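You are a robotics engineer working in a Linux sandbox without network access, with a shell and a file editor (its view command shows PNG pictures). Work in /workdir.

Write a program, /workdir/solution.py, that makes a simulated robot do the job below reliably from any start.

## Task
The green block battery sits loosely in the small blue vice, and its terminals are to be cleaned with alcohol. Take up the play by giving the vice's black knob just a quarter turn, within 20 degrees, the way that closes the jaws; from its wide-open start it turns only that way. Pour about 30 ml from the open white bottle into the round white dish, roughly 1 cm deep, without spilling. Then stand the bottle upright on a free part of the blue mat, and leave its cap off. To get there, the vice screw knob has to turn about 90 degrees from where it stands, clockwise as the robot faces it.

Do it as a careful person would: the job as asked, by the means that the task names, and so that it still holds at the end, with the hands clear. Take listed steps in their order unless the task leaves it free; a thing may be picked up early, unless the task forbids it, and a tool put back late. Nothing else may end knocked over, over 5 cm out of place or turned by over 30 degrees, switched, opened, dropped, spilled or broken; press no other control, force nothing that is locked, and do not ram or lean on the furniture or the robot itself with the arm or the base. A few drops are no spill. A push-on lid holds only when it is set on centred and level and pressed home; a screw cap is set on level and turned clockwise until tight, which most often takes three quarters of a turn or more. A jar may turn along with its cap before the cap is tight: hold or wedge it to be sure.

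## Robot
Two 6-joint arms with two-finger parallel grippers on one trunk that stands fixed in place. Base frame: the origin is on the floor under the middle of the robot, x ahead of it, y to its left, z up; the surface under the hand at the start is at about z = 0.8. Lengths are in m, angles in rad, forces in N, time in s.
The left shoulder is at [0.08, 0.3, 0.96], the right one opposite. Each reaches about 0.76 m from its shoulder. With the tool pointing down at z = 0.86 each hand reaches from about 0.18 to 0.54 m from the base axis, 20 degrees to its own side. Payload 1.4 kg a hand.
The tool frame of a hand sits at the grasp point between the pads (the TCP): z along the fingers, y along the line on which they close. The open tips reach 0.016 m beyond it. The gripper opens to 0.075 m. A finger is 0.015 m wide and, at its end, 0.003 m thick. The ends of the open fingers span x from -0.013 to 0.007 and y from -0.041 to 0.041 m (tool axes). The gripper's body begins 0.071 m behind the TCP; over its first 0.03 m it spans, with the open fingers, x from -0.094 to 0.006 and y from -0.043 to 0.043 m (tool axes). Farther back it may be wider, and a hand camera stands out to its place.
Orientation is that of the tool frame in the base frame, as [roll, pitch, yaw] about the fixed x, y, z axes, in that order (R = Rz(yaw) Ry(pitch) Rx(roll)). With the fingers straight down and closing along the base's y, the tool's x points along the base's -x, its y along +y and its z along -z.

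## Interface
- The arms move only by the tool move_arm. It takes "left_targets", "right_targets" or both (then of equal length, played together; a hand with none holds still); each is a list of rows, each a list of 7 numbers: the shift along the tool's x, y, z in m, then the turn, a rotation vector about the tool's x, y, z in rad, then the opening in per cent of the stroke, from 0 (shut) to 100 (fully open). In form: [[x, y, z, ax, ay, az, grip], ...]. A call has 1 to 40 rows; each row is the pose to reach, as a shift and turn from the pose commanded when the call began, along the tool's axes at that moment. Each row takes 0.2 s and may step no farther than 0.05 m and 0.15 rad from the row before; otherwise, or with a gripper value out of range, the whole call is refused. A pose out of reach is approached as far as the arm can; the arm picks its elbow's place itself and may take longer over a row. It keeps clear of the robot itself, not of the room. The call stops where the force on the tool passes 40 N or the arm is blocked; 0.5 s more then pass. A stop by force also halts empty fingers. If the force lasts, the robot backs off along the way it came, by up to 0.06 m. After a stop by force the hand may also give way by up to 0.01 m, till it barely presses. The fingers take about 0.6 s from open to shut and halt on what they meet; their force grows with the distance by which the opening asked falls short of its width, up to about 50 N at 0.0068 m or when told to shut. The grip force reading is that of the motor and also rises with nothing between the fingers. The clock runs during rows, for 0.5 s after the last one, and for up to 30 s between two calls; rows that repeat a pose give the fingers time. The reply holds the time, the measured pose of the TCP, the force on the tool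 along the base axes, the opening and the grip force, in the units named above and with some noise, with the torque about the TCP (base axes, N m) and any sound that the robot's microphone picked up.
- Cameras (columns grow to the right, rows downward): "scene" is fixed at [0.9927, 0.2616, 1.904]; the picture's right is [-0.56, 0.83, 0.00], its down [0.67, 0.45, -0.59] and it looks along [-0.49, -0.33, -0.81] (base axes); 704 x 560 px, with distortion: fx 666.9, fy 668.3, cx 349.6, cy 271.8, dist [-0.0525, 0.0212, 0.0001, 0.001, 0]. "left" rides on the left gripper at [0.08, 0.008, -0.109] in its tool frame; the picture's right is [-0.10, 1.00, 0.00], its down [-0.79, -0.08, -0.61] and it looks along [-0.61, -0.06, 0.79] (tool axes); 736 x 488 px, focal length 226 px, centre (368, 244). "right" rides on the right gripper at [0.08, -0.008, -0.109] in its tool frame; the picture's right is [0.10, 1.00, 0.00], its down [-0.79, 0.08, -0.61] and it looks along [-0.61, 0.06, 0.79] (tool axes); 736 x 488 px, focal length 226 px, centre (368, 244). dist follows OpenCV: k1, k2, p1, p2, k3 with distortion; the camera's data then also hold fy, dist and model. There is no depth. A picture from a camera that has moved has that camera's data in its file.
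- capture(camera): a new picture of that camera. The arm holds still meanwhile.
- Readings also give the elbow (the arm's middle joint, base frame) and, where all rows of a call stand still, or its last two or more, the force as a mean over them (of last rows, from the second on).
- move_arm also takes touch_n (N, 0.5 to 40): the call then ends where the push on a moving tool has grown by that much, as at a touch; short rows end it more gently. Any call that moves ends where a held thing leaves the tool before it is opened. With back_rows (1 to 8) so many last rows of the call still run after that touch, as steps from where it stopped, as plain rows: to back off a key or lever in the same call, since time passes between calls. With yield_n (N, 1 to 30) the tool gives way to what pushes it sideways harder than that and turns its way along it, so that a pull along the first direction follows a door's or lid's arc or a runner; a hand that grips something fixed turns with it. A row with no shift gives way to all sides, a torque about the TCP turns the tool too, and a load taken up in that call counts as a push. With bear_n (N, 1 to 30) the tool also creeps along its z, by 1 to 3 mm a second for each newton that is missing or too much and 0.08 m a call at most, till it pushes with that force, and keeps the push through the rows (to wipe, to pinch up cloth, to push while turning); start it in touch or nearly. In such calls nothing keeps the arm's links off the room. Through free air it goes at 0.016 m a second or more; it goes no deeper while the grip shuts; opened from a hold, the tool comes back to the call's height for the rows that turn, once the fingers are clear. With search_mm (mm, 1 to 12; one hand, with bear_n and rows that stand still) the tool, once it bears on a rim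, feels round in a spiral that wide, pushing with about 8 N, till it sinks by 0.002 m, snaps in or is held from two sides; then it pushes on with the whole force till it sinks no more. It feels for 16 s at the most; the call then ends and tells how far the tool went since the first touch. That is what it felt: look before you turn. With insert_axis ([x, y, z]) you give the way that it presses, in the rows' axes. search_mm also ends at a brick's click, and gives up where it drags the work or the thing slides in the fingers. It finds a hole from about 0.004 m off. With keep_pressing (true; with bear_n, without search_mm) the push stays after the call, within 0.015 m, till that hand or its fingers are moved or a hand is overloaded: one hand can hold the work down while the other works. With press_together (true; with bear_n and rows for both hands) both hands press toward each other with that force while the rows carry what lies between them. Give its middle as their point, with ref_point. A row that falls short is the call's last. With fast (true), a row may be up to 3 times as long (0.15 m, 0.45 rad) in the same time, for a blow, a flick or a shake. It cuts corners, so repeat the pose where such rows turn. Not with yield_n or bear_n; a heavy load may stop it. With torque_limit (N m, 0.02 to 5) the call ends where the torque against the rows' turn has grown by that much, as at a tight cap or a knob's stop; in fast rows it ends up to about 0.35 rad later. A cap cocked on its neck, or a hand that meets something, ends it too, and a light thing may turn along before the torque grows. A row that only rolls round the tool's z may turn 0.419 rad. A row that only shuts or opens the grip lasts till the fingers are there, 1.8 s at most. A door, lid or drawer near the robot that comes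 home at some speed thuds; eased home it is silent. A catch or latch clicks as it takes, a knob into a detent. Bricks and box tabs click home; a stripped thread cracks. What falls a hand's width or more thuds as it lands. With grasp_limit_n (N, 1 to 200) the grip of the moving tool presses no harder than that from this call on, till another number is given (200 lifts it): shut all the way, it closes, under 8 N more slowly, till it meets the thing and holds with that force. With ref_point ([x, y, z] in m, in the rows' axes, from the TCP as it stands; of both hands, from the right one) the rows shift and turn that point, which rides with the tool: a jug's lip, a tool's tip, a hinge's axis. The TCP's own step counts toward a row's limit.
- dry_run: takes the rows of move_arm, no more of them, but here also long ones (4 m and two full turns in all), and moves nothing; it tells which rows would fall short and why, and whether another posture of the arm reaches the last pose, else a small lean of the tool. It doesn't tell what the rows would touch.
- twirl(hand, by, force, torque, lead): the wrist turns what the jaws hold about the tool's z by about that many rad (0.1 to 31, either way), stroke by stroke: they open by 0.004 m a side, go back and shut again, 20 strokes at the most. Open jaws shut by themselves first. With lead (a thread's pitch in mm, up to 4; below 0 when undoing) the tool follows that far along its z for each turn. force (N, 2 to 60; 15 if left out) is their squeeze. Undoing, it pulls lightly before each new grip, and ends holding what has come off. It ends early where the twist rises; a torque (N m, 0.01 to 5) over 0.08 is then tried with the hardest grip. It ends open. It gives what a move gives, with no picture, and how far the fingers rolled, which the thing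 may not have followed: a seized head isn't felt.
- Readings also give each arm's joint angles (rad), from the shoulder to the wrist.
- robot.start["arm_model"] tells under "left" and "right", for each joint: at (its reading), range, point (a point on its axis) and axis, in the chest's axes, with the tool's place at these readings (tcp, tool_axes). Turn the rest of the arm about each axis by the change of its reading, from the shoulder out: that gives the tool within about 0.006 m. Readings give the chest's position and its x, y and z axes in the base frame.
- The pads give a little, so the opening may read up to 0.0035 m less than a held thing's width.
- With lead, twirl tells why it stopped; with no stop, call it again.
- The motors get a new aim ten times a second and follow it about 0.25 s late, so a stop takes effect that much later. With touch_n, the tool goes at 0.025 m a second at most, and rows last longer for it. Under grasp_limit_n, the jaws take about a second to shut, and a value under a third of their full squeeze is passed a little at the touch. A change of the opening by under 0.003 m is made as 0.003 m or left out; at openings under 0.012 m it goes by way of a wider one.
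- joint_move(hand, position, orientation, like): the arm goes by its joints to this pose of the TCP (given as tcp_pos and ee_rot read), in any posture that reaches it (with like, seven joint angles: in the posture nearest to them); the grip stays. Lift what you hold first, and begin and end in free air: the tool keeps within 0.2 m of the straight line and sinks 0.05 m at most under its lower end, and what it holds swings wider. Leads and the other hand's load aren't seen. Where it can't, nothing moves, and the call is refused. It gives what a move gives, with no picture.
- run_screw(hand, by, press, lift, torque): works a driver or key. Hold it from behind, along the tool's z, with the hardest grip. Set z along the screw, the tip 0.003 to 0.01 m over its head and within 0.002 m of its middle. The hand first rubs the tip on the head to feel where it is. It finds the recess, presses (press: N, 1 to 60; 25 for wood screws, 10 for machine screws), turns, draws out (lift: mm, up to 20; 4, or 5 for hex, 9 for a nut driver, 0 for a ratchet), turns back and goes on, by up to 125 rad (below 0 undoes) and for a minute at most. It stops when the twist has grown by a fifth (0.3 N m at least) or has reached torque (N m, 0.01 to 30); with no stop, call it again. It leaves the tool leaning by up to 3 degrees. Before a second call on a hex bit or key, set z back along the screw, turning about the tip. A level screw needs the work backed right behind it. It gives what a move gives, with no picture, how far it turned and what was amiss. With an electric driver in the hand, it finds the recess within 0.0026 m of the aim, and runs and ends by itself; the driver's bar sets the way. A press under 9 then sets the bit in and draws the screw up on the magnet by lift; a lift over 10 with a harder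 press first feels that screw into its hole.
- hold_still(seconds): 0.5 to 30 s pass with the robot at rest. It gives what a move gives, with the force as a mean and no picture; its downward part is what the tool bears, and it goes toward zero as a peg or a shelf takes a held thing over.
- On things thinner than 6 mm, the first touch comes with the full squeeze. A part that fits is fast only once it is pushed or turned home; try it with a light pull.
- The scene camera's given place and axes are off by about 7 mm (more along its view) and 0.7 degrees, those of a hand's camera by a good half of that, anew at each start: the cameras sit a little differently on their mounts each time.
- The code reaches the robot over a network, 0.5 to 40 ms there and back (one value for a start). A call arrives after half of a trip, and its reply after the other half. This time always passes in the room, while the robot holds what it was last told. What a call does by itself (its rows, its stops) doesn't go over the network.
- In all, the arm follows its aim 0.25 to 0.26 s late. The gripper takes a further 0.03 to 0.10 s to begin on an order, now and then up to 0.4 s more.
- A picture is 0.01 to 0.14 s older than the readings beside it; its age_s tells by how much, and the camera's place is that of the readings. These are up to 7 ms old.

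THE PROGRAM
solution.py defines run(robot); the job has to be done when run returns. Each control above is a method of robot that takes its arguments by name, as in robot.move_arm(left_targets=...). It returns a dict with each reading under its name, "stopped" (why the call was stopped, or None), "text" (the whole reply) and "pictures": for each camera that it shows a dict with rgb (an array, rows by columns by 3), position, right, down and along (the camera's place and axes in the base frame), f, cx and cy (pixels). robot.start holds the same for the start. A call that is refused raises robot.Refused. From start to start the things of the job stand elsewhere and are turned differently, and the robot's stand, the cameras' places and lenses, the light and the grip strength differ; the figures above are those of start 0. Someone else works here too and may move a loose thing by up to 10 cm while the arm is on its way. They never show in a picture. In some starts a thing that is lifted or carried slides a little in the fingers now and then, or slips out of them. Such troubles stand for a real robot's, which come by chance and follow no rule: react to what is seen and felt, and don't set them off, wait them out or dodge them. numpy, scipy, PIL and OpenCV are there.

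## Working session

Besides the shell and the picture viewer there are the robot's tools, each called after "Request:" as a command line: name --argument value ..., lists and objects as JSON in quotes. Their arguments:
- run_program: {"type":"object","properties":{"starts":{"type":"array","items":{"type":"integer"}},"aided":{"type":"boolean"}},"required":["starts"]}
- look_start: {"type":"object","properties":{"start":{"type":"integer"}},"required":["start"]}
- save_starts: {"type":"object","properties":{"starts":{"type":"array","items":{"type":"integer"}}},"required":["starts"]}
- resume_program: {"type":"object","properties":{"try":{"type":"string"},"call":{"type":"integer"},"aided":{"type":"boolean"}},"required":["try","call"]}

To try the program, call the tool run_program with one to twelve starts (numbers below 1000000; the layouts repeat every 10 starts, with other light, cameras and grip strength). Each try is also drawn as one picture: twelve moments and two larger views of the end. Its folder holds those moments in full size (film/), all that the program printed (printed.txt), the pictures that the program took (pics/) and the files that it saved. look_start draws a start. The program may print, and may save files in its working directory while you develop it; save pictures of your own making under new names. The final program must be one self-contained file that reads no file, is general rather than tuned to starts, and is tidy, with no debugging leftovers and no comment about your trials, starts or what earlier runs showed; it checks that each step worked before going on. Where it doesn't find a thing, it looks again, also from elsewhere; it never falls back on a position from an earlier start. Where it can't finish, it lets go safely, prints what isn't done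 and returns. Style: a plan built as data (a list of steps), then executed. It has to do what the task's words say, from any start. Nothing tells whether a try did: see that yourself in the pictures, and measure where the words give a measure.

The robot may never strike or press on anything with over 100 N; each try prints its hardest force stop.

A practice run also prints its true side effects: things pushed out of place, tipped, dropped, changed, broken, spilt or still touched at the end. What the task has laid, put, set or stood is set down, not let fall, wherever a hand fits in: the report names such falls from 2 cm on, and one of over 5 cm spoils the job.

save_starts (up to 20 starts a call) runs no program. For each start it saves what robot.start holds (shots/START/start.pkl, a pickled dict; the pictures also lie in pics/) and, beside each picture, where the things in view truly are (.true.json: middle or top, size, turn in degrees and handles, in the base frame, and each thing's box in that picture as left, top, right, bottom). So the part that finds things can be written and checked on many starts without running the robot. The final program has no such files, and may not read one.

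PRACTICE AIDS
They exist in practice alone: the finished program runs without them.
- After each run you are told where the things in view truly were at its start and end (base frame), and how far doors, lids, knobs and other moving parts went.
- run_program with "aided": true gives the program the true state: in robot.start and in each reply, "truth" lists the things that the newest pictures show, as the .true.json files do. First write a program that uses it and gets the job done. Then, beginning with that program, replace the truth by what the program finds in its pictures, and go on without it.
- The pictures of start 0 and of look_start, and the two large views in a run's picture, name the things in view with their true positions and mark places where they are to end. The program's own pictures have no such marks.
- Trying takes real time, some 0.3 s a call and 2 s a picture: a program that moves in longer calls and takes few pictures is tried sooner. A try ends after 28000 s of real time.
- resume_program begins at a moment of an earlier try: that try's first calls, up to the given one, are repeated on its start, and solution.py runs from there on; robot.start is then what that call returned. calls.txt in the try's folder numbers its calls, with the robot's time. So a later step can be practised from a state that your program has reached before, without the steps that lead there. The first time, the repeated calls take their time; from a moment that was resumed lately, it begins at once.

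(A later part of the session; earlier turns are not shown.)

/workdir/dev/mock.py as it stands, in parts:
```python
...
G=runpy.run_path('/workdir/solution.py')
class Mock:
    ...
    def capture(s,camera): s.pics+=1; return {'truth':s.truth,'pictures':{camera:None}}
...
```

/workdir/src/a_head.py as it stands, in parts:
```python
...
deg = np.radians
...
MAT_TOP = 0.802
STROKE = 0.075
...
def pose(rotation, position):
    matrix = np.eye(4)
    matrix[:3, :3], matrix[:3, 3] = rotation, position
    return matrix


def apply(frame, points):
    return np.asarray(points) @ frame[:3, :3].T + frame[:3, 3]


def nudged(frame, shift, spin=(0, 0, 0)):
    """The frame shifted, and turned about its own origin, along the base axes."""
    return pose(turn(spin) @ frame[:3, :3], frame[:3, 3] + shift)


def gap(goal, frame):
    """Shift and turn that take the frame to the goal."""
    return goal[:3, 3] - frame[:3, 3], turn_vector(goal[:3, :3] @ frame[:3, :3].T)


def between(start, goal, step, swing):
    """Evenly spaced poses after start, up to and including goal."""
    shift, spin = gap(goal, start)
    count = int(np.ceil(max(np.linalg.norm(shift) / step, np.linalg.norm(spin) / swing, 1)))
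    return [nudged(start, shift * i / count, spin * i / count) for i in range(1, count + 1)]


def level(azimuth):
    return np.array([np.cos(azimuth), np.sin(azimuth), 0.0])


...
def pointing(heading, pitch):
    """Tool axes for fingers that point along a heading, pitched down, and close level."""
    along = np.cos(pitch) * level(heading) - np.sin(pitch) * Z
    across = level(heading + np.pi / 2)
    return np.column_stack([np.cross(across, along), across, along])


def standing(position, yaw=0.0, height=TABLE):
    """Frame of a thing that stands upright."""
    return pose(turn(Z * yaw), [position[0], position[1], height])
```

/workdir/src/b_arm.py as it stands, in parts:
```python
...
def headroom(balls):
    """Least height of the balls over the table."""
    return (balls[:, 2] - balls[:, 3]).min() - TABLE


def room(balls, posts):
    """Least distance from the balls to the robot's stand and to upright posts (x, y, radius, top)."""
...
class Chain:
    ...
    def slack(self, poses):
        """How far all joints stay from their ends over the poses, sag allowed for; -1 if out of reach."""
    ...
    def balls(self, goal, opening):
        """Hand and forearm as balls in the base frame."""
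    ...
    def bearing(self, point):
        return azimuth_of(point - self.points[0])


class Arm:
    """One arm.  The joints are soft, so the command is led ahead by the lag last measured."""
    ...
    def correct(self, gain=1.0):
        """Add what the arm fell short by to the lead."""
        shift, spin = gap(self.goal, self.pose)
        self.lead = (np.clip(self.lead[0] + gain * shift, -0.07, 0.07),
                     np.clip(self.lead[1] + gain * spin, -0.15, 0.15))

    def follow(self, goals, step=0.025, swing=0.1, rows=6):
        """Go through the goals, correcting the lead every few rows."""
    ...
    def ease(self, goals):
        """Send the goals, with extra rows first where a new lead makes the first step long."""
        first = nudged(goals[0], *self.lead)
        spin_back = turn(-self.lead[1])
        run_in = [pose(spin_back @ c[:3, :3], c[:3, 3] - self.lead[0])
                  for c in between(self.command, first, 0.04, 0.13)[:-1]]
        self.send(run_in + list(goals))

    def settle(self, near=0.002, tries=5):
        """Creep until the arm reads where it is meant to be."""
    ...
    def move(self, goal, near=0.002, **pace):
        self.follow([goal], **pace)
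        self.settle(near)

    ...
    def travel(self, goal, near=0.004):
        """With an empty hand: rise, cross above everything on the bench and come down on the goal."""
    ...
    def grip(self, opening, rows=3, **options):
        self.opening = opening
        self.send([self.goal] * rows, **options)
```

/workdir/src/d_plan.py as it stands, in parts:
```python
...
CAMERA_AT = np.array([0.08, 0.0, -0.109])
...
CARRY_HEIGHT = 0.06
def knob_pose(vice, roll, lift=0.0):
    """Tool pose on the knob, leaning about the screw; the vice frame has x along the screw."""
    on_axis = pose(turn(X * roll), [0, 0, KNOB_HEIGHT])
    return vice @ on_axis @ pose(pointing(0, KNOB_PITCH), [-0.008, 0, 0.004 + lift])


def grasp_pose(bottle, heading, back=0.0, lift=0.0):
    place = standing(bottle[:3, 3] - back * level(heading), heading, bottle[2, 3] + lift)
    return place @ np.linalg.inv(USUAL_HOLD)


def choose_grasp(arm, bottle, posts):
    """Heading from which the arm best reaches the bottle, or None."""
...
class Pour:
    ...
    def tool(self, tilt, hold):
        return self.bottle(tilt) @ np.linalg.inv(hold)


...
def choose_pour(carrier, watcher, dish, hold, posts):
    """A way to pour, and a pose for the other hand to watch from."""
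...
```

```bash
cd /workdir; cat src/b_arm.py
```

```text
# ---------------------------------------------------------------- the arms

def hand_balls(opening):
    """The hand as balls (x, y, z, radius) in the tool frame."""
    half = opening / 2
    balls = [(-0.044, 0, -0.12, 0.034), (-0.044, 0, -0.16, 0.034), (-0.095, 0, -0.167, 0.036),
             (0.015, 0, -0.118, 0.008), (0.045, 0, -0.118, 0.008), (0.087, 0, -0.118, 0.017)]
    balls += [(x, y, -0.083, 0.016) for x in (-0.005, -0.044, -0.083) for y in (-0.035, 0, 0.035)]
    for side in (-1, 1):
        balls += [(-0.003, side * (half + 0.002), 0.01, 0.007),
                  (-0.008, side * (half + 0.005), -0.018, 0.013)]
        balls += [(x, side * (half + 0.012), -0.057, 0.014) for x in (-0.003, -0.04, -0.078)]
    return np.array(balls)


def placed(frame, balls):
    return np.column_stack([apply(frame, balls[:, :3]), balls[:, 3]])


def headroom(balls):
    """Least height of the balls over the table."""
    return (balls[:, 2] - balls[:, 3]).min() - TABLE


def room(balls, posts):
    """Least distance from the balls to the robot's stand and to upright posts (x, y, radius, top)."""
    outside = np.maximum(np.column_stack([balls[:, 0], np.abs(balls[:, 1]), balls[:, 2]]) - STAND_CORNER, 0)
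    least = (np.linalg.norm(outside, axis=1) - balls[:, 3]).min()
    for x, y, radius, top in posts:
        beside = np.maximum(np.hypot(balls[:, 0] - x, balls[:, 1] - y) - radius, 0)
        above = np.maximum(balls[:, 2] - top, 0)
        least = min(least, (np.hypot(beside, above) - balls[:, 3]).min())
    return least


def apart(first, second):
    """Least distance between two sets of balls."""
    distance = np.linalg.norm(first[:, None, :3] - second[None, :, :3], axis=2)
    return (distance - first[:, None, 3] - second[None, :, 3]).min()


class Chain:
    """Forward and inverse kinematics of one arm."""

    def __init__(self, start, side):
        model = start["arm_model"][side]
        chest = pose(np.array(start["chest axes"]).T, start["chest position"])
        self.used = [i for i, axis in enumerate(model["axis"]) if np.linalg.norm(axis) > 0.5]
        self.axes = [unit(chest[:3, :3] @ model["axis"][i]) for i in self.used]
        self.points = apply(chest, np.array(model["point"])[self.used])
        self.home = np.array(model["at"])[self.used]
        self.low, self.high = np.array(model["range"])[self.used].T
        tool_axes = Rotation.from_matrix(np.array(model["tool_axes"]).T).as_matrix()
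        self.tool = chest @ pose(tool_axes, model["tcp"])

    def forward(self, angles):
        """Tool pose, joint axes and joint points."""
        rotation, shift, axes, points = np.eye(3), np.zeros(3), [], []
        for axis, point, change in zip(self.axes, self.points, angles - self.home):
            axes.append(rotation @ axis)
            points.append(rotation @ point + shift)
            rotation = rotation @ turn(axis * change)
            shift = points[-1] - rotation @ point
        return pose(rotation, shift) @ self.tool, np.array(axes), np.array(points)

    def solve(self, goal, angles=None):
        """Joint angles that reach the goal, or None."""
        angles = self.home if angles is None else angles
        for _ in range(30):
            tool, axes, points = self.forward(angles)
            shift, spin = gap(goal, tool)
            error = np.concatenate([shift, 0.2 * spin])
            if np.linalg.norm(error) < 3e-4:
                return angles
            jacobian = np.vstack([np.cross(axes, tool[:3, 3] - points).T, 0.2 * axes.T])
            step = jacobian.T @ np.linalg.solve(jacobian @ jacobian.T + 1e-4 * np.eye(6), error)
            angles = np.clip(angles + step * min(1, 0.5 / np.abs(step).max()), self.low, self.high)
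        return None

    def slack(self, poses):
        """How far all joints stay from their ends over the poses, sag allowed for; -1 if out of reach."""
        least, angles = np.inf, None
        for goal in poses + [nudged(goal, Z * SAG) for goal in poses[::-1]]:
            angles = self.solve(goal, angles)
            if angles is None:
                return -1.0
            least = min(least, (angles - self.low).min(), (self.high - angles).min())
        return least

    def balls(self, goal, opening):
        """Hand and forearm as balls in the base frame."""
        balls = placed(goal, hand_balls(opening))
        angles = self.solve(goal)
        if angles is None:
            return balls
        elbow, wrist = self.forward(angles)[2][2:4]
        forearm = [(*(wrist + (elbow - wrist) * t), 0.042) for t in np.linspace(0, 1, 6)]
        return np.vstack([balls, forearm])

    def bearing(self, point):
        return azimuth_of(point - self.points[0])


class Arm:
    """One arm.  The joints are soft, so the command is led ahead by the lag last measured."""

    def __init__(self, robot, side):
        self.robot, self.side = robot, side
        self.chain = Chain(robot.start, side)
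        self.reply = robot.start
        self.command = self.goal = self.pose
        self.lead = np.zeros(3), np.zeros(3)
        self.opening = STROKE

    @property
    def pose(self):
        rotation = Rotation.from_euler("xyz", self.reply[self.side + "_ee_rot"]).as_matrix()
        return pose(rotation, self.reply[self.side + "_tcp_pos"])

    @property
    def width(self):
        return self.reply[self.side + "_grip_width"]

    def send(self, goals, **options):
        """One call of move_arm, one row for each goal."""
        commands = [nudged(goal, *self.lead) for goal in goals]
        back = np.linalg.inv(self.command)
        rows = [[*step[:3, 3].tolist(), *turn_vector(step[:3, :3]).tolist(), 100 * self.opening / STROKE]
                for step in (back @ command for command in commands)]
        self.reply = self.robot.move_arm(**{self.side + "_targets": rows}, **options)
        self.command, self.goal = commands[-1], goals[-1]
        stopped = self.reply["stopped"]
        if stopped or "out of reach" in self.reply["text"]:
            self.command = self.goal = self.pose
            self.lead = np.zeros(3), np.zeros(3)
            raise Trouble(f"the {self.side} arm was stopped: {stopped or 'out of reach'}")

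    def correct(self, gain=1.0):
        """Add what the arm fell short by to the lead."""
        shift, spin = gap(self.goal, self.pose)
        self.lead = (np.clip(self.lead[0] + gain * shift, -0.07, 0.07),
                     np.clip(self.lead[1] + gain * spin, -0.15, 0.15))

    def follow(self, goals, step=0.025, swing=0.1, rows=6):
        """Go through the goals, correcting the lead every few rows."""
        path = []
        for goal in goals:
            path += between(path[-1] if path else self.goal, goal, step, swing)
        for first in range(0, len(path), rows):
            self.correct(0.6)
            self.ease(path[first:first + rows])

    def ease(self, goals):
        """Send the goals, with extra rows first where a new lead makes the first step long."""
        first = nudged(goals[0], *self.lead)
        spin_back = turn(-self.lead[1])
        run_in = [pose(spin_back @ c[:3, :3], c[:3, 3] - self.lead[0])
                  for c in between(self.command, first, 0.04, 0.13)[:-1]]
        self.send(run_in + list(goals))

    def settle(self, near=0.002, tries=5):
        """Creep until the arm reads where it is meant to be."""
        for _ in range(tries):
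            shift, spin = gap(self.goal, self.pose)
            if np.linalg.norm(shift) < near and np.linalg.norm(spin) < 6 * near:
                break
            self.correct()
            self.ease([self.goal])

    def move(self, goal, near=0.002, **pace):
        self.follow([goal], **pace)
        self.settle(near)

    def raised(self, goal):
        """The goal lifted to travelling height, pitched towards 45 degrees as far as reach demands."""
        above = nudged(goal, Z * max(0, TRAVEL_Z - goal[2, 3]))
        easy = pose(pointing(self.chain.bearing(above[:3, 3]), deg(45)), above[:3, 3])
        for candidate in [above] + between(above, easy, 1, 0.1):
            if self.chain.slack([candidate]) > 0.2:
                return candidate
        raise Trouble(f"the {self.side} arm cannot get there")

    def travel(self, goal, near=0.004):
        """With an empty hand: rise, cross above everything on the bench and come down on the goal."""
        start, end = self.raised(self.goal), self.raised(goal)
        self.move(start, near=0.015)
        first, last = self.chain.solve(start), self.chain.solve(end)
        count = int(np.abs(last - first).max() / 0.08) + 1
        path = [self.chain.forward(first + (last - first) * i / count)[0] for i in range(1, count)]
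        path = [nudged(p, Z * max(0, TRAVEL_Z - p[2, 3])) for p in path]
        self.follow(path + [end], step=0.035, swing=0.12, rows=12)
        self.move(goal, near)

    def grip(self, opening, rows=3, **options):
        self.opening = opening
        self.send([self.goal] * rows, **options)
```

```bash
cd /workdir; cat src/d_plan.py; cat dev/aided1.py
```

```text
# ---------------------------------------------------------------- choosing poses

CAMERA_AT = np.array([0.08, 0.0, -0.109])
CAMERA_ALONG = np.array([-0.61, 0.0, 0.79])
CAMERA_DOWN = np.array([-0.79, 0.0, -0.61])
BOTTLE_BALLS = np.array([(0, 0, z, 0.027) for z in (0.015, 0.035, 0.06, 0.085)] + [(0, 0, 0.122, 0.016)])
USUAL_HOLD = np.linalg.inv(pose(pointing(0, GRASP_PITCH), [GRASP_DEPTH, 0, GRASP_HEIGHT]))
CARRY_HEIGHT = 0.06


def knob_pose(vice, roll, lift=0.0):
    """Tool pose on the knob, leaning about the screw; the vice frame has x along the screw."""
    on_axis = pose(turn(X * roll), [0, 0, KNOB_HEIGHT])
    return vice @ on_axis @ pose(pointing(0, KNOB_PITCH), [-0.008, 0, 0.004 + lift])


def grasp_pose(bottle, heading, back=0.0, lift=0.0):
    place = standing(bottle[:3, 3] - back * level(heading), heading, bottle[2, 3] + lift)
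    return place @ np.linalg.inv(USUAL_HOLD)


def choose_grasp(arm, bottle, posts):
    """Heading from which the arm best reaches the bottle, or None."""
    best, choice = 0.0, None
    for offset in deg(np.arange(-60, 61, 5)):
        heading = arm.chain.bearing(bottle[:3, 3]) + offset
        path = [grasp_pose(bottle, heading, *where) for where in ((0.07, 0.06), (0.07, 0), (0, 0), (0, 0.08))]
        clear = min(room(placed(p, hand_balls(STROKE)), posts) for p in path)
        merit = min(arm.chain.slack(path), 0.35) * min(clear, 0.035) / (1 + 0.3 * abs(offset))
        if clear > 0.005 and merit > best:
            best, choice = merit, heading
    return choice


class Pour:
    """The bottle's way from upright beside the dish to tipped over it."""

    def __init__(self, dish, heading, side):
        self.centre, self.heading = dish[:3, 3].copy(), heading
        self.toward = level(heading + side)

    def bottle(self, tilt):
        tipped = turn(np.cross(Z, self.toward) * tilt)
        early = np.clip(1 - tilt / deg(45), 0, 1)
        foot_drop = BOTTLE_HEIGHT * np.cos(tilt) + (BOTTLE_RADIUS - MOUTH_RADIUS) * np.sin(tilt)
        height = max(0.068, foot_drop + 0.032 + (CARRY_HEIGHT - 0.032) * early)
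        lip = self.centre - self.toward * (0.008 + 0.1 * early) + Z * height
        return pose(tipped @ turn(Z * self.heading), lip - tipped @ (self.toward * MOUTH_RADIUS + Z * BOTTLE_HEIGHT))

    def tool(self, tilt, hold):
        return self.bottle(tilt) @ np.linalg.inv(hold)


def hidden(eye, targets, balls):
    """Share of the targets that the balls hide from the eye."""
    rays, to_balls = targets - eye, balls[:, :3] - eye
    along = np.clip(rays @ to_balls.T / (rays ** 2).sum(1)[:, None], 0, 1)
    miss = np.linalg.norm(along[:, :, None] * rays[:, None] - to_balls[None], axis=2)
    return (miss < balls[:, 3]).any(1).mean()


def dish_views(arm, dish, posts):
    """Poses from which the arm's camera sees the far inner wall of the dish."""
    views = []
    middle = dish[:3, 3] + Z * 0.015
    for around, distance, aside, pitch in itertools.product(
            deg(np.arange(-90, 91, 15)), (0.15, 0.18, 0.22, 0.27), deg([-40, -20, 20, 40]), deg([40, 55])):
        heading = arm.chain.bearing(middle) + around
        eye = middle - distance * (np.cos(deg(40)) * level(heading) - np.sin(deg(40)) * Z)
        axes = pointing(heading + aside, pitch)
        tool = pose(axes, eye - axes @ CAMERA_AT)
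        wall = np.array([dish[:3, 3] + DISH_BORE * level(heading + a) + Z * z
                         for a in deg([-60, -30, 0, 30, 60]) for z in (0.005, 0.02)])
        rim = np.array([dish[:3, 3] + 0.05 * level(a) + Z * DISH_HEIGHT for a in deg(np.arange(0, 360, 45))])
        local = (rim - eye) @ axes
        depth = local @ CAMERA_ALONG
        if (np.abs(local @ CAMERA_DOWN) > 0.95 * depth).any() or (np.abs(local[:, 1]) > 1.4 * depth).any():
            continue
        if hidden(eye, rim, placed(tool, np.delete(hand_balls(0), [4, 5], 0))) or arm.chain.slack([tool]) < 0.15:
            continue
        balls = arm.chain.balls(tool, 0)
        if min(room(balls, posts), headroom(balls)) > 0.025:
            views.append((tool, eye, wall, balls, distance))
    return views


def choose_pour(carrier, watcher, dish, hold, posts):
    """A way to pour, and a pose for the other hand to watch from."""
    views = dish_views(watcher, dish, posts)
    tilts = deg([0, 25, 50, 75, 90, 100])
    sign = 1 if carrier.side == "right" else -1
    best, choice = np.inf, None
    for offset, side in itertools.product(deg(np.arange(-20, 51, 10)), deg([40, 50, 60, 70])):
        pour = Pour(dish, carrier.chain.bearing(dish[:3, 3]) + sign * offset, sign * side)
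        tools = [pour.tool(tilt, hold) for tilt in tilts]
        slack = carrier.chain.slack(tools)
        if slack < 0.15:
            continue
        bodies = [np.vstack([carrier.chain.balls(tool, 2 * BOTTLE_RADIUS), placed(tool @ hold, BOTTLE_BALLS)])
                  for tool in tools]
        swept, pouring = np.vstack(bodies), np.vstack(bodies[3:])
        low = min(room(swept, posts[1:]), headroom(swept))
        for tool, eye, wall, balls, distance in views:
            spare = apart(swept, balls)
            cost = (10 * distance + side + 3 * hidden(eye, wall, pouring + [0, 0, 0, 0.006])
                    + 3 * max(0, 0.35 - slack) + 60 * max(0, 0.05 - spare) + 100 * max(0, 0.02 - low))
            if spare > 0.025 and low > 0.005 and cost < best:
                best, choice = cost, (pour, tool)
    return choice


import pickle
np.set_printoptions(precision=4,suppress=True,linewidth=200)
def run(robot):
    L,R=Arm(robot,'left'),Arm(robot,'right'); known={}; n=[0]
    def snap(cam,tag):
        r=robot.capture(camera=cam)
        for t in r['truth']: known[t['name']]=t
        pickle.dump({'pic':r['pictures'][cam],'truth':r['truth'],'left':L.pose,'right':R.pose,'lw':L.width,'rw':R.width},open(f'{n[0]:03d}_{tag}_{cam}.pkl','wb')); n[0]+=1
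    for t in robot.start['truth']: known[t['name']]=t
    C=lambda k:np.array(known[k]['centre'])
    park={'left':pose(pointing(deg(25),deg(55)),[0.3,0.42,1.06]),'right':pose(pointing(deg(-25),deg(55)),[0.3,-0.42,1.06])}
    for a in (L,R): a.travel(park[a.side],near=0.02)
    snap('scene','park'); snap('left','park'); snap('right','park')
    def vice(): return standing(C('vice screw knob'),deg(known['small vice']['yaw']+90))
    L.travel(knob_pose(vice(),0,0.09)); snap('left','vice90')
    L.opening=0.046
    for stroke in range(2):
        L.move(knob_pose(vice(),deg(-22.5),0.035)); snap('left','vice35')
        L.move(knob_pose(vice(),deg(-22.5)),step=0.01,near=0.0015); snap('left','vice0')
        V=vice(); p0=L.pose
        L.grip(0,grasp_limit_n=20); snap('left','gripped'); p1=L.pose
        print('grip',L.width,L.reply['left_gripper_force'],known['vice screw knob']['now'],C('vice screw knob'),gap(p1,p0))
        for a in (-7.5,7.5,22.5):
            L.ease(between(L.goal,knob_pose(V,deg(a)),0.01,0.07)); snap('left','turning')
            print('  turn',a,np.degrees(gap(L.pose,p1)[1]),gap(L.goal,L.pose)[0],known['vice screw knob']['now'],C('vice screw knob'),L.reply['left_ft_force'],L.reply['left_ft_torque'],L.width)
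        L.grip(0.046); snap('left','released'); print('  released',known['vice screw knob']['now'],C('vice screw knob'),known['small vice']['yaw'])
        L.move(knob_pose(V,deg(22.5),0.035),near=0.006)
    L.travel(park['left'],near=0.02); snap('scene','mid')
    def posts():
        D=C('solvent dish'); V=C('small vice')
        return [(*D[:2],0.036,0.83),(V[0]-0.04,V[1],0.04,0.845),(V[0]+0.02,V[1],0.055,0.852),(*C('lid')[:2],0.016,0.816)]
    B=standing(C('alcohol bottle')); h=choose_grasp(R,B,posts())
    R.travel(pose(pointing(h,deg(52)),B[:3,3]-0.075*level(h)+Z*0.2)); snap('right','bottlefar')
    B=standing(C('alcohol bottle')); h=choose_grasp(R,B,posts())
    R.move(grasp_pose(B,h,0.07,0.06),near=0.005); snap('right','bottlehigh')
    R.move(grasp_pose(B,h,0.065,0.006)); snap('right','bottlenear')
    R.move(grasp_pose(B,h),step=0.012); snap('right','around')
    R.grip(0,grasp_limit_n=30); snap('right','held'); print('held',R.width,known['alcohol bottle'])
    hold=np.linalg.inv(R.pose)@standing(C('alcohol bottle'),h)
    R.move(nudged(R.goal,Z*CARRY_HEIGHT),step=0.012,near=0.005); snap('right','lifted'); print('lifted',R.lead,known['alcohol bottle'])
    D=standing(C('solvent dish')); pour,view=choose_pour(R,L,D,hold,posts())
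    R.move(pour.tool(0,hold),near=0.005,step=0.015); snap('right','wait')
    L.opening=0; L.travel(view); snap('left','empty'); snap('scene','empty')
    def rep(tag):
        P=R.pose@hold; b=known['alcohol bottle']
        print(tag,'pred',apply(P,[0,0,0.0665]),round(np.degrees(np.arccos(P[2,2])),1),'true',b['centre'],b['tilt'],'lag',gap(R.goal,R.pose)[0],'dish',C('solvent dish'),R.width)
    R.follow([pour.tool(deg(a),hold) for a in range(5,51,5)],rows=4); R.settle(); snap('left','t50'); snap('right','t50'); rep(50)
    R.follow([pour.tool(deg(a),hold) for a in range(55,71,5)],rows=2); R.settle(); snap('left','t70'); rep(70)
    for a in np.arange(72,87,2):
        R.correct(0.5); R.ease([pour.tool(deg(a-1),hold),pour.tool(deg(a),hold)]); snap('left',f't{a}'); rep(a)
    for k in range(3):
        R.ease([R.goal]*3); snap('left','hold'); 
    R.ease([pour.tool(deg(a),hold) for a in (80,74,68)]); snap('left','back'); R.ease([R.goal]*5); snap('left','back2'); rep('back')
    R.follow([pour.tool(deg(a),hold) for a in range(60,-1,-5)],rows=4); R.settle(0.005); snap('left','after'); snap('right','after'); rep('after')
    L.travel(park['left'],near=0.02); snap('scene','free')
    M=C('blue bench mat'); S=standing([M[0]-0.18+0.042,M[1]+0.32-0.07],height=MAT_TOP)
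    h=R.chain.bearing(S[:3,3])-deg(10); G=standing(S[:3,3],h,MAT_TOP)@np.linalg.inv(hold)
    R.move(nudged(G,Z*CARRY_HEIGHT-0.06*level(h)),near=0.005,step=0.015); snap('right','premat')
    R.move(nudged(G,Z*0.03),near=0.003,step=0.012); snap('right','overmat'); rep('over')
    for dz in np.arange(0.025,-0.031,-0.005):
        R.ease([nudged(G,Z*dz)]); print('  down',round(dz,3),round(R.pose[2,3]-G[2,3],4),R.reply['right_ft_force'])
        if dz<R.pose[2,3]-G[2,3]-0.025: break
    snap('right','down'); rep('down')
    R.grip(STROKE); snap('right','open'); rep('open')
    R.goal=nudged(G,Z*0.005); R.lead=(gap(R.command,R.goal)[0]*np.array([1,1,0.5]),R.lead[1])
    R.move(nudged(G,-0.07*level(h)+Z*0.03),near=0.01,step=0.012); snap('right','left')
    R.travel(park['right'],near=0.02); snap('scene','end')
```

```bash
cd /workdir; cat dev/viz.py; cat dev/show.py; cat dev/crop.py; cat dev/mock.py; cat dev/mk.sh; cat shots/0/pics/000_scene.true.json | head -c 4000; ls shots/0/pics runs/010_start9
```

```text
import pickle,glob,cv2,numpy as np,sys
def proj(p,X):
    X=np.atleast_2d(X)-p['position']; z=X@p['along']; x=X@p['right']/z; y=X@p['down']/z
    if 'dist' in p:
        k1,k2,p1,p2,k3=p['dist']; r=x*x+y*y; g=1+k1*r+k2*r*r+k3*r**3
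        x,y=x*g+2*p1*x*y+p2*(r+2*x*x),y*g+p1*(r+2*y*y)+2*p2*x*y
    return np.c_[p['cx']+p['f']*x,p['cy']+p.get('fy',p['f'])*y],z
def draw(im,p,X,col,s=1):
    uv,z=proj(p,X)
    if (z>0.01).all(): cv2.polylines(im,[np.int32((uv*s)*8)],True,col,1,cv2.LINE_AA,3)
t=np.linspace(0,2*np.pi,40)
def ring(c,r,ax='z'):
    return np.array(c)+r*(np.c_[np.cos(t),np.sin(t),0*t] if ax=='z' else np.c_[0*t,np.cos(t),np.sin(t)])
def overlay(f,s=1):
    r=pickle.load(open(f,'rb')); p=r['pic']; im=cv2.resize(p['rgb'][:,:,::-1].copy(),None,fx=s,fy=s,interpolation=cv2.INTER_CUBIC)
    for th in r.get('truth',[]):
        c=np.array(th['centre'])
        if th['name']=='vice screw knob':
            for dx in (-.008,.008): draw(im,p,ring(c+[dx,0,0],.013,'x'),(0,0,255),s)
        if th['name']=='solvent dish': draw(im,p,ring(c+[0,0,.015],.035),(0,0,255),s)
        if th['name']=='alcohol bottle' and th['tilt']<2:
            draw(im,p,ring(c+[0,0,-.066],.025),(0,0,255),s); draw(im,p,ring(c+[0,0,.067],.012),(0,0,255),s)
        if th['name'] in('small vice','blue bench mat'):
            w,l,h=th['size']; draw(im,p,np.array([[c[0]+a*l/2,c[1]+b*w/2,.8] for a,b in((1,1),(1,-1),(-1,-1),(-1,1))]),(0,255,255),s)
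    return im
def grid(ims,cols,out):
    H=max(i.shape[0] for i in ims); W=max(i.shape[1] for i in ims); rows=-(-len(ims)//cols)
    m=np.zeros((rows*H,cols*W,3),np.uint8)
    for k,i in enumerate(ims): m[k//cols*H:k//cols*H+i.shape[0],k%cols*W:k%cols*W+i.shape[1]]=i
    cv2.imwrite(out,m)
if __name__=='__main__':
    grid([overlay(f) for f in sys.argv[1:]],2,'/tmp/o.png')
import sys; sys.path.insert(0,'/workdir/dev')
from viz import *
def load(f): return pickle.load(open(glob.glob(f)[0],'rb'))
def bgr(f): return load(f)['pic']['rgb'][:,:,::-1]
def around(f,name,dz,half,s,gain=1.0):
    r=load(f); c=[t for t in r['truth'] if t['name']==name][0]['centre']; uv,_=proj(r['pic'],np.array(c)+[0,0,dz]); u,v=np.int32(uv[0])
    im=cv2.copyMakeBorder(r['pic']['rgb'][:,:,::-1],half,half,half,half,cv2.BORDER_CONSTANT)[v:v+2*half,u:u+2*half]
    im=cv2.resize(cv2.convertScaleAbs(im,alpha=gain),None,fx=s,fy=s,interpolation=cv2.INTER_CUBIC); cv2.putText(im,f.split('/')[-1][:12],(3,14),0,0.5,(0,255,255)); return im
import json,sys
from PIL import Image
def sheet(name,cam,starts,out,pad=12,size=340,cols=4):
    tiles=[]
    for s in starts:
        t=json.load(open(f'/workdir/shots/{s}/pics/000_{cam}.true.json'))
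        im=Image.open(f'/workdir/shots/{s}/pics/000_{cam}.png')
        for th in t['things']:
            if th['name']==name:
                l,tp,r,b=th['box']; c=((l+r)/2,(tp+b)/2); h=max(r-l,b-tp)/2+pad
                tiles.append(im.crop((int(c[0]-h),int(c[1]-h),int(c[0]+h),int(c[1]+h))).resize((size,size),Image.BICUBIC))
    rows=(len(tiles)+cols-1)//cols
    m=Image.new('RGB',(size*cols,size*rows))
    for i,im in enumerate(tiles): m.paste(im,((i%cols)*size,(i//cols)*size))
    m.save(out)
if __name__=='__main__':
    sheet('small vice','scene',range(12),'/tmp/v.png')
    sheet('alcohol bottle','scene',range(12),'/tmp/b.png')
    sheet('solvent dish','scene',range(12),'/tmp/d.png')
"""kinematic stand-in for the robot: checks row limits and reach of a program"""
import sys,pickle,json,runpy,os,numpy as np
from scipy.spatial.transform import Rotation
G=runpy.run_path('/workdir/solution.py')
class Mock:
    def __init__(s,k):
        s.start=pickle.load(open(f'/workdir/shots/{k}/start.pkl','rb')); s.truth=json.load(open(f'/workdir/shots/{k}/pics/000_scene.true.json'))['things']; s.start['truth']=s.truth
        s.last=dict(s.start); s.ch={a:G['Chain'](s.start,a) for a in('left','right')}; s.q={a:s.ch[a].home for a in s.ch}
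        s.cmd={a:s.ch[a].forward(s.q[a])[0] for a in s.ch}; s.calls=0; s.t=0; s.pics=0; s.slack=9
    def move_arm(s,left_targets=None,right_targets=None,**kw):
        a='left' if left_targets else 'right'; rows=np.array(left_targets or right_targets); assert 1<=len(rows)<=40
        prev=s.cmd[a]; c0=prev
        for r in rows:
            T=c0@G['pose'](G['turn'](r[3:6]),r[:3]); sh,sp=G['gap'](T,prev); assert np.linalg.norm(sh)<=0.05 and np.linalg.norm(sp)<=0.15,(sh,sp)
            q=s.ch[a].solve(T,s.q[a]); assert q is not None,('reach',a,T); s.q[a]=q; prev=T
            s.slack=min(s.slack,(q-s.ch[a].low).min(),(s.ch[a].high-q).min())
        s.cmd[a]=prev; s.calls+=1; s.t+=0.5+0.2*len(rows)
        s.last={**s.last,a+'_tcp_pos':list(prev[:3,3]-[0,0,0.012]),a+'_ee_rot':list(Rotation.from_matrix(prev[:3,:3]).as_euler('xyz')),'text':'','stopped':None}
        return s.last
    def capture(s,camera): s.pics+=1; return {'truth':s.truth,'pictures':{camera:None}}
os.makedirs('/tmp/mock',exist_ok=True); os.chdir('/tmp/mock')
import io,contextlib
for k in map(int,sys.argv[1:]):
    m=Mock(k)
    try:
        with contextlib.redirect_stdout(io.StringIO()): G['run'](m)
        print(k,'ok',m.calls,round(m.t),m.pics,round(m.slack,2))
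    except Exception as e:
        import traceback; print(k,'FAIL',traceback.format_exc()[-900:])
#!/bin/bash
cd /workdir; cat "$@" > solution.py
{"time_s": 0.0, "things": [{"name": "vice screw knob", "centre": [0.439, 0.15, 0.828], "handles": [[0.439, 0.15, 0.828]], "moves": "turns", "axis": [1.0, 0.0, 0.0], "pivot": [0.44, 0.15, 0.828], "now": -0.0, "shut_open": [0.0, 2340.0], "box": [466, 379, 484, 396]}, {"name": "alcohol bottle", "centre": [0.401, -0.18, 0.866], "size": [0.05, 0.05, 0.133], "yaw": 140.0, "tilt": 0, "foot_top_z": [0.8, 0.933], "box": [322, 250, 349, 305]}, {"name": "solvent dish", "centre": [0.534, -0.135, 0.815], "size": [0.072, 0.07, 0.03], "yaw": 117.0, "tilt": 0, "foot_top_z": [0.8, 0.83], "box": [295, 331, 334, 370]}, {"name": "blue bench mat", "centre": [0.775, -0.33, 0.801], "size": [0.64, 0.36, 0.002], "yaw": -90.0, "tilt": 0, "foot_top_z": [0.8, 0.802], "box": [-12, 256, 350, 559]}, {"name": "lid", "centre": [0.55, -0.25, 0.808], "size": [0.03, 0.03, 0.016], "yaw": -90.0, "tilt": 0, "foot_top_z": [0.8, 0.816], "box": [254, 321, 271, 338]}, {"name": "vice jaw", "centre": [0.505, 0.15, 0.833], "moves": "slides", "axis": [1.0, 0.0, 0.0], "now": 0.0, "shut_open": [0.0, 0.026], "box": [438, 398, 477, 433]}, {"name": "small vice", "centre": [0.51, 0.15, 0.826], "size": [0.084, 0.12, 0.052], "yaw": -90.0, "tilt": 0, "foot_top_z": [0.8, 0.852], "box": [418, 387, 489, 463]}, {"name": "block battery", "centre": [0.528, 0.152, 0.834], "size": [0.026, 0.047, 0.017], "yaw": 107.0, "tilt": 90, "foot_top_z": [0.821, 0.847], "box": [438, 412, 465, 436]}, {"name": "curved tweezers", "centre": [0.623, -0.266, 0.803], "size": [0.121, 0.01, 0.002], "yaw": -90.0, "tilt": 0, "foot_top_z": [0.802, 0.804], "box": [207, 337, 256, 373]}, {"name": "tweezers leaf", "centre":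 [0.623, -0.266, 0.807], "moves": "turns", "axis": [1.0, 0.0, 0.0], "pivot": [0.623, -0.305, 0.804], "now": 5.0, "shut_open": [5.0, 0.0], "box": [214, 342, 255, 370]}, {"name": "thin heat-shrink sleeve", "centre": [0.638, -0.352, 0.803], "size": [0.003, 0.003, 0.026], "yaw": -70.0, "tilt": 90, "foot_top_z": [0.802, 0.805], "box": [189, 331, 195, 343]}, {"name": "wide heat-shrink sleeve", "centre": [0.634, -0.422, 0.805], "size": [0.007, 0.007, 0.032], "yaw": -80.0, "tilt": 90, "foot_top_z": [0.802, 0.809], "box": [161, 310, 173, 326]}, {"name": "wide heat-shrink sleeve", "centre": [0.618, -0.46, 0.805], "size": [0.007, 0.007, 0.032], "yaw": -25.0, "tilt": 90, "foot_top_z": [0.802, 0.809], "box": [154, 296, 163, 310]}, {"name": "processor chip", "centre": [0.7, -0.342, 0.811], "size": [0.052, 0.015, 0.003], "yaw": -90.0, "tilt": 0, "foot_top_z": [0.81, 0.813], "box": [160, 352, 186, 372]}, {"name": "solid-core audio wire", "centre": [0.681, -0.472, 0.803], "size": [0.079, 0.02, 0.002], "yaw": -90.0, "tilt": 0, "foot_top_z": [0.802, 0.803], "box": [116, 317, 150, 330]}, {"name": "bus buffer chip", "centre": [0.729, -0.28, 0.811], "size": [0.027, 0.008, 0.003], "yaw": -90.0, "tilt": 0, "foot_top_z": [0.81, 0.813], "box": [180, 385, 194, 396]}]}runs/010_start9:
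000_park_scene.pkl
001_park_left.pkl
002_park_right.pkl
003_vice90_left.pkl
004_vice35_left.pkl
005_vice0_left.pkl
006_gripped_left.pkl
007_turning_left.pkl
008_turning_left.pkl
009_turning_left.pkl
010_released_left.pkl
011_vice35_left.pkl
012_vice0_left.pkl
013_gripped_left.pkl
014_turning_left.pkl
015_turning_left.pkl
016_turning_left.pkl
017_released_left.pkl
018_mid_scene.pkl
019_bottlefar_right.pkl
020_bottlehigh_right.pkl
021_bottlenear_right.pkl
022_around_right.pkl
023_held_right.pkl
024_lifted_right.pkl
025_wait_right.pkl
026_empty_left.pkl
027_empty_scene.pkl
028_t50_left.pkl
029_t50_right.pkl
030_t70_left.pkl
031_t72_left.pkl
032_t74_left.pkl
033_t76_left.pkl
034_t78_left.pkl
035_t80_left.pkl
036_t82_left.pkl
037_t84_left.pkl
038_t86_left.pkl
039_hold_left.pkl
040_hold_left.pkl
041_hold_left.pkl
042_back_left.pkl
043_back2_left.pkl
044_after_left.pkl
045_after_right.pkl
046_free_scene.pkl
047_premat_right.pkl
048_overmat_right.pkl
049_down_right.pkl
050_open_right.pkl
051_left_right.pkl
052_end_scene.pkl
calls.txt
film
film.png
pics
printed.txt
solution.py

shots/0/pics:
000_left.json
000_left.png
000_left.true.json
000_right.json
000_right.png
000_right.true.json
000_scene.json
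000_scene.png
000_scene.true.json
```

View /workdir/runs/010_start9/film.png

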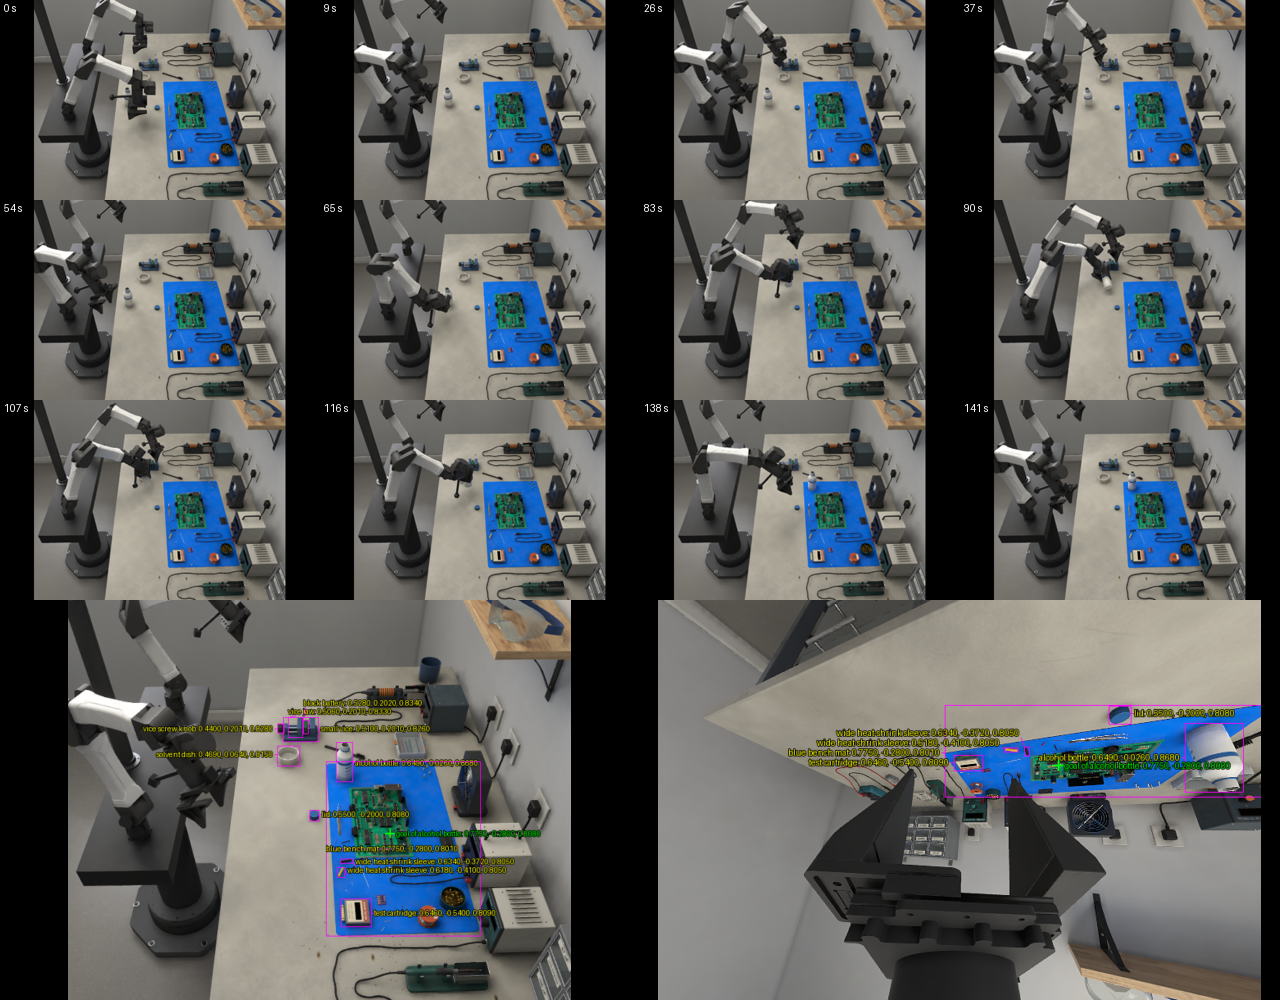

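```bash
cd /workdir; cat > dev/aided2.py <<'EOF'

import pickle
np.set_printoptions(precision=4,suppress=True,linewidth=200)
def run(robot):
    L,R=Arm(robot,'left'),Arm(robot,'right'); known={}; n=[0]
    log=open('log.txt','w')
    def say(*a): print(*a,file=log,flush=True)
    def snap(cam,tag):
        r=robot.capture(camera=cam)
        for t in r['truth']: known[t['name']]=t
        pickle.dump({'pic':r['pictures'][cam],'truth':r['truth'],'known':dict(known),'left':L.pose,'right':R.pose,'lw':L.width,'rw':R.width,'t':max(L.reply['time_s'],R.reply['time_s'])},open(f'{n[0]:03d}_{tag}_{cam}.pkl','wb')); n[0]+=1
    for t in robot.start['truth']: known[t['name']]=t
    pickle.dump(robot.start,open('start.pickle','wb'))
    C=lambda k:np.array(known[k]['centre'])
    park={'left':pose(pointing(deg(25),deg(55)),[0.3,0.42,1.06]),'right':pose(pointing(deg(-25),deg(55)),[0.3,-0.42,1.06])}
    for a in (L,R): a.travel(park[a.side],near=0.02)
    snap('scene','park')
    def vice(): return standing(C('vice screw knob'),deg(known['small vice']['yaw']+90))
    L.travel(knob_pose(vice(),0,0.09)); snap('left','vice90')
    L.opening=0.046
    for stroke in range(2):
        L.move(knob_pose(vice(),deg(-22.5),0.035)); snap('left','vice35')
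        L.move(knob_pose(vice(),deg(-22.5)),step=0.01,near=0.0015); snap('left','vice0')
        V=vice(); p0=L.pose
        L.grip(0,grasp_limit_n=20); snap('left','gripped'); p1=L.pose
        say('grip',L.width,known['vice screw knob']['now'],C('vice screw knob'),gap(p1,p0))
        L.ease(between(L.goal,knob_pose(V,deg(22.5)),0.01,0.07)); snap('left','turned')
        say('  turn',np.degrees(gap(L.pose,p1)[1]),gap(L.goal,L.pose)[0],known['vice screw knob']['now'],C('vice screw knob'),L.reply['left_ft_force'],L.reply['left_ft_torque'],L.width)
        L.grip(0.046)
        L.move(knob_pose(V,deg(22.5),0.035),near=0.006)
    L.travel(park['left'],near=0.02); snap('scene','mid')
    def posts():
        D=C('solvent dish'); V=C('small vice')
        return [(*D[:2],0.036,0.83),(V[0]-0.04,V[1],0.04,0.845),(V[0]+0.02,V[1],0.055,0.852),(*C('lid')[:2],0.016,0.816)]
    B=standing(C('alcohol bottle')); h=choose_grasp(R,B,posts())
    R.travel(pose(pointing(h,deg(52)),B[:3,3]-0.075*level(h)+Z*0.2)); snap('right','bottlefar')
    B=standing(C('alcohol bottle')); h=choose_grasp(R,B,posts())
    R.move(grasp_pose(B,h,0.07,0.06),near=0.005); snap('right','bottlehigh')
    B=standing(C('alcohol bottle'))
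    R.move(grasp_pose(B,h,0.065,0.006)); snap('right','bottlenear')
    R.move(grasp_pose(B,h),step=0.012); snap('right','around')
    R.grip(0,grasp_limit_n=30); snap('right','held'); say('held',R.width,known['alcohol bottle'])
    hold=np.linalg.inv(R.pose)@standing(C('alcohol bottle'),h)
    R.move(nudged(R.goal,Z*CARRY_HEIGHT),step=0.012,near=0.005); snap('right','lifted'); say('lifted',R.lead,known['alcohol bottle'])
    snap('scene','lifted')
    D=standing(C('solvent dish')); pour,view=choose_pour(R,L,D,hold,posts())
    R.move(pour.tool(0,hold),near=0.005,step=0.015); snap('right','wait')
    L.opening=0; L.travel(view); snap('left','empty')
    def rep(tag):
        P=R.pose@hold; b=known['alcohol bottle']
        say(tag,'pred',apply(P,[0,0,0.0665]),round(np.degrees(np.arccos(P[2,2])),1),'true',b['centre'],b['tilt'],'lag',gap(R.goal,R.pose)[0],'dish',C('solvent dish'),R.width)
    R.follow([pour.tool(deg(a),hold) for a in range(5,51,5)],rows=4); R.settle(); snap('left','t50'); snap('right','t50'); rep(50)
    R.follow([pour.tool(deg(a),hold) for a in range(55,71,5)],rows=2); R.settle(); snap('left','t70'); snap('right','t70'); rep(70)
    for a in np.arange(71.5,93,1.5):
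        R.correct(0.5); R.ease([pour.tool(deg(a-0.75),hold),pour.tool(deg(a),hold)]); snap('left',f't{a}'); rep(a)
    for k in range(3):
        R.ease([R.goal]*3); snap('left','hold')
    snap('right','hold')
    R.ease([pour.tool(deg(a),hold) for a in (86,80,74,68)]); snap('left','back'); R.ease([R.goal]*5); snap('left','back2'); rep('back')
    R.follow([pour.tool(deg(a),hold) for a in range(60,-1,-5)],rows=4); R.settle(0.005); snap('left','after'); snap('right','after'); rep('after')
    L.travel(park['left'],near=0.02); snap('scene','free')
    M=C('blue bench mat'); S=standing([M[0]-0.18+0.042,M[1]+0.32-0.07],height=MAT_TOP)
    h=R.chain.bearing(S[:3,3])-deg(10); G=standing(S[:3,3],h,MAT_TOP)@np.linalg.inv(hold)
    R.move(nudged(G,Z*CARRY_HEIGHT-0.06*level(h)),near=0.005,step=0.015); snap('right','premat')
    R.move(nudged(G,Z*0.03),near=0.003,step=0.012); snap('right','overmat'); rep('over')
    for dz in np.arange(0.025,-0.031,-0.004):
        R.ease([nudged(G,Z*dz)]); snap('right','lower'); say('  down',round(dz,3),R.pose[:3,3]-G[:3,3],R.reply['right_ft_force'],known['alcohol bottle']['centre'],known['alcohol bottle']['tilt'])
        if dz<R.pose[2,3]-G[2,3]-0.016: break
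    rep('down')
    R.grip(STROKE); snap('right','open'); rep('open')
    R.goal=nudged(G,Z*0.005); R.lead=(gap(R.command,R.goal)[0]*np.array([1,1,0.5]),R.lead[1])
    R.move(nudged(G,-0.07*level(h)+Z*0.03),near=0.01,step=0.012); snap('right','left')
    R.travel(park['right'],near=0.02); snap('scene','end')
    D=C('solvent dish'); h=L.chain.bearing(D)
    for dist,el in ((0.12,40),(0.12,55)):
        for pitch in (35,45,55,65):
            axes=pointing(h,deg(pitch)); eye=D-dist*(np.cos(deg(el))*level(h)-np.sin(deg(el))*Z)
            T=pose(axes,eye-axes@CAMERA_AT); b=L.chain.balls(T,0)
            if L.chain.slack([T])>0.1 and min(room(b,posts()+[(*S[:2,3],0.03,0.94)]),headroom(b))>0.02:
                L.travel(T); snap('left',f'close{el}'); break
    L.travel(park['left'],near=0.02)
EOF
dev/mk.sh src/a_head.py src/b_arm.py src/d_plan.py dev/aided2.py; python dev/mock.py 0 1 2 3 4 5 6 7 8 9
```

```text
0 ok 102 128 67 0.37
1 ok 108 135 69 0.37
2 ok 109 141 69 0.36
3 ok 108 135 69 0.37
4 ok 109 139 69 0.36
5 ok 108 135 69 0.36
6 ok 108 138 69 0.35
7 ok 109 142 69 0.36
8 ok 108 138 69 0.36
9 ok 109 141 69 0.36/workdir/solution.py:459: RuntimeWarning: invalid value encountered in arccos
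  say(tag,'pred',apply(P,[0,0,0.0665]),round(np.degrees(np.arccos(P[2,2])),1),'true',b['centre'],b['tilt'],'lag',gap(R.goal,R.pose)[0],'dish',C('solvent dish'),R.width)
```

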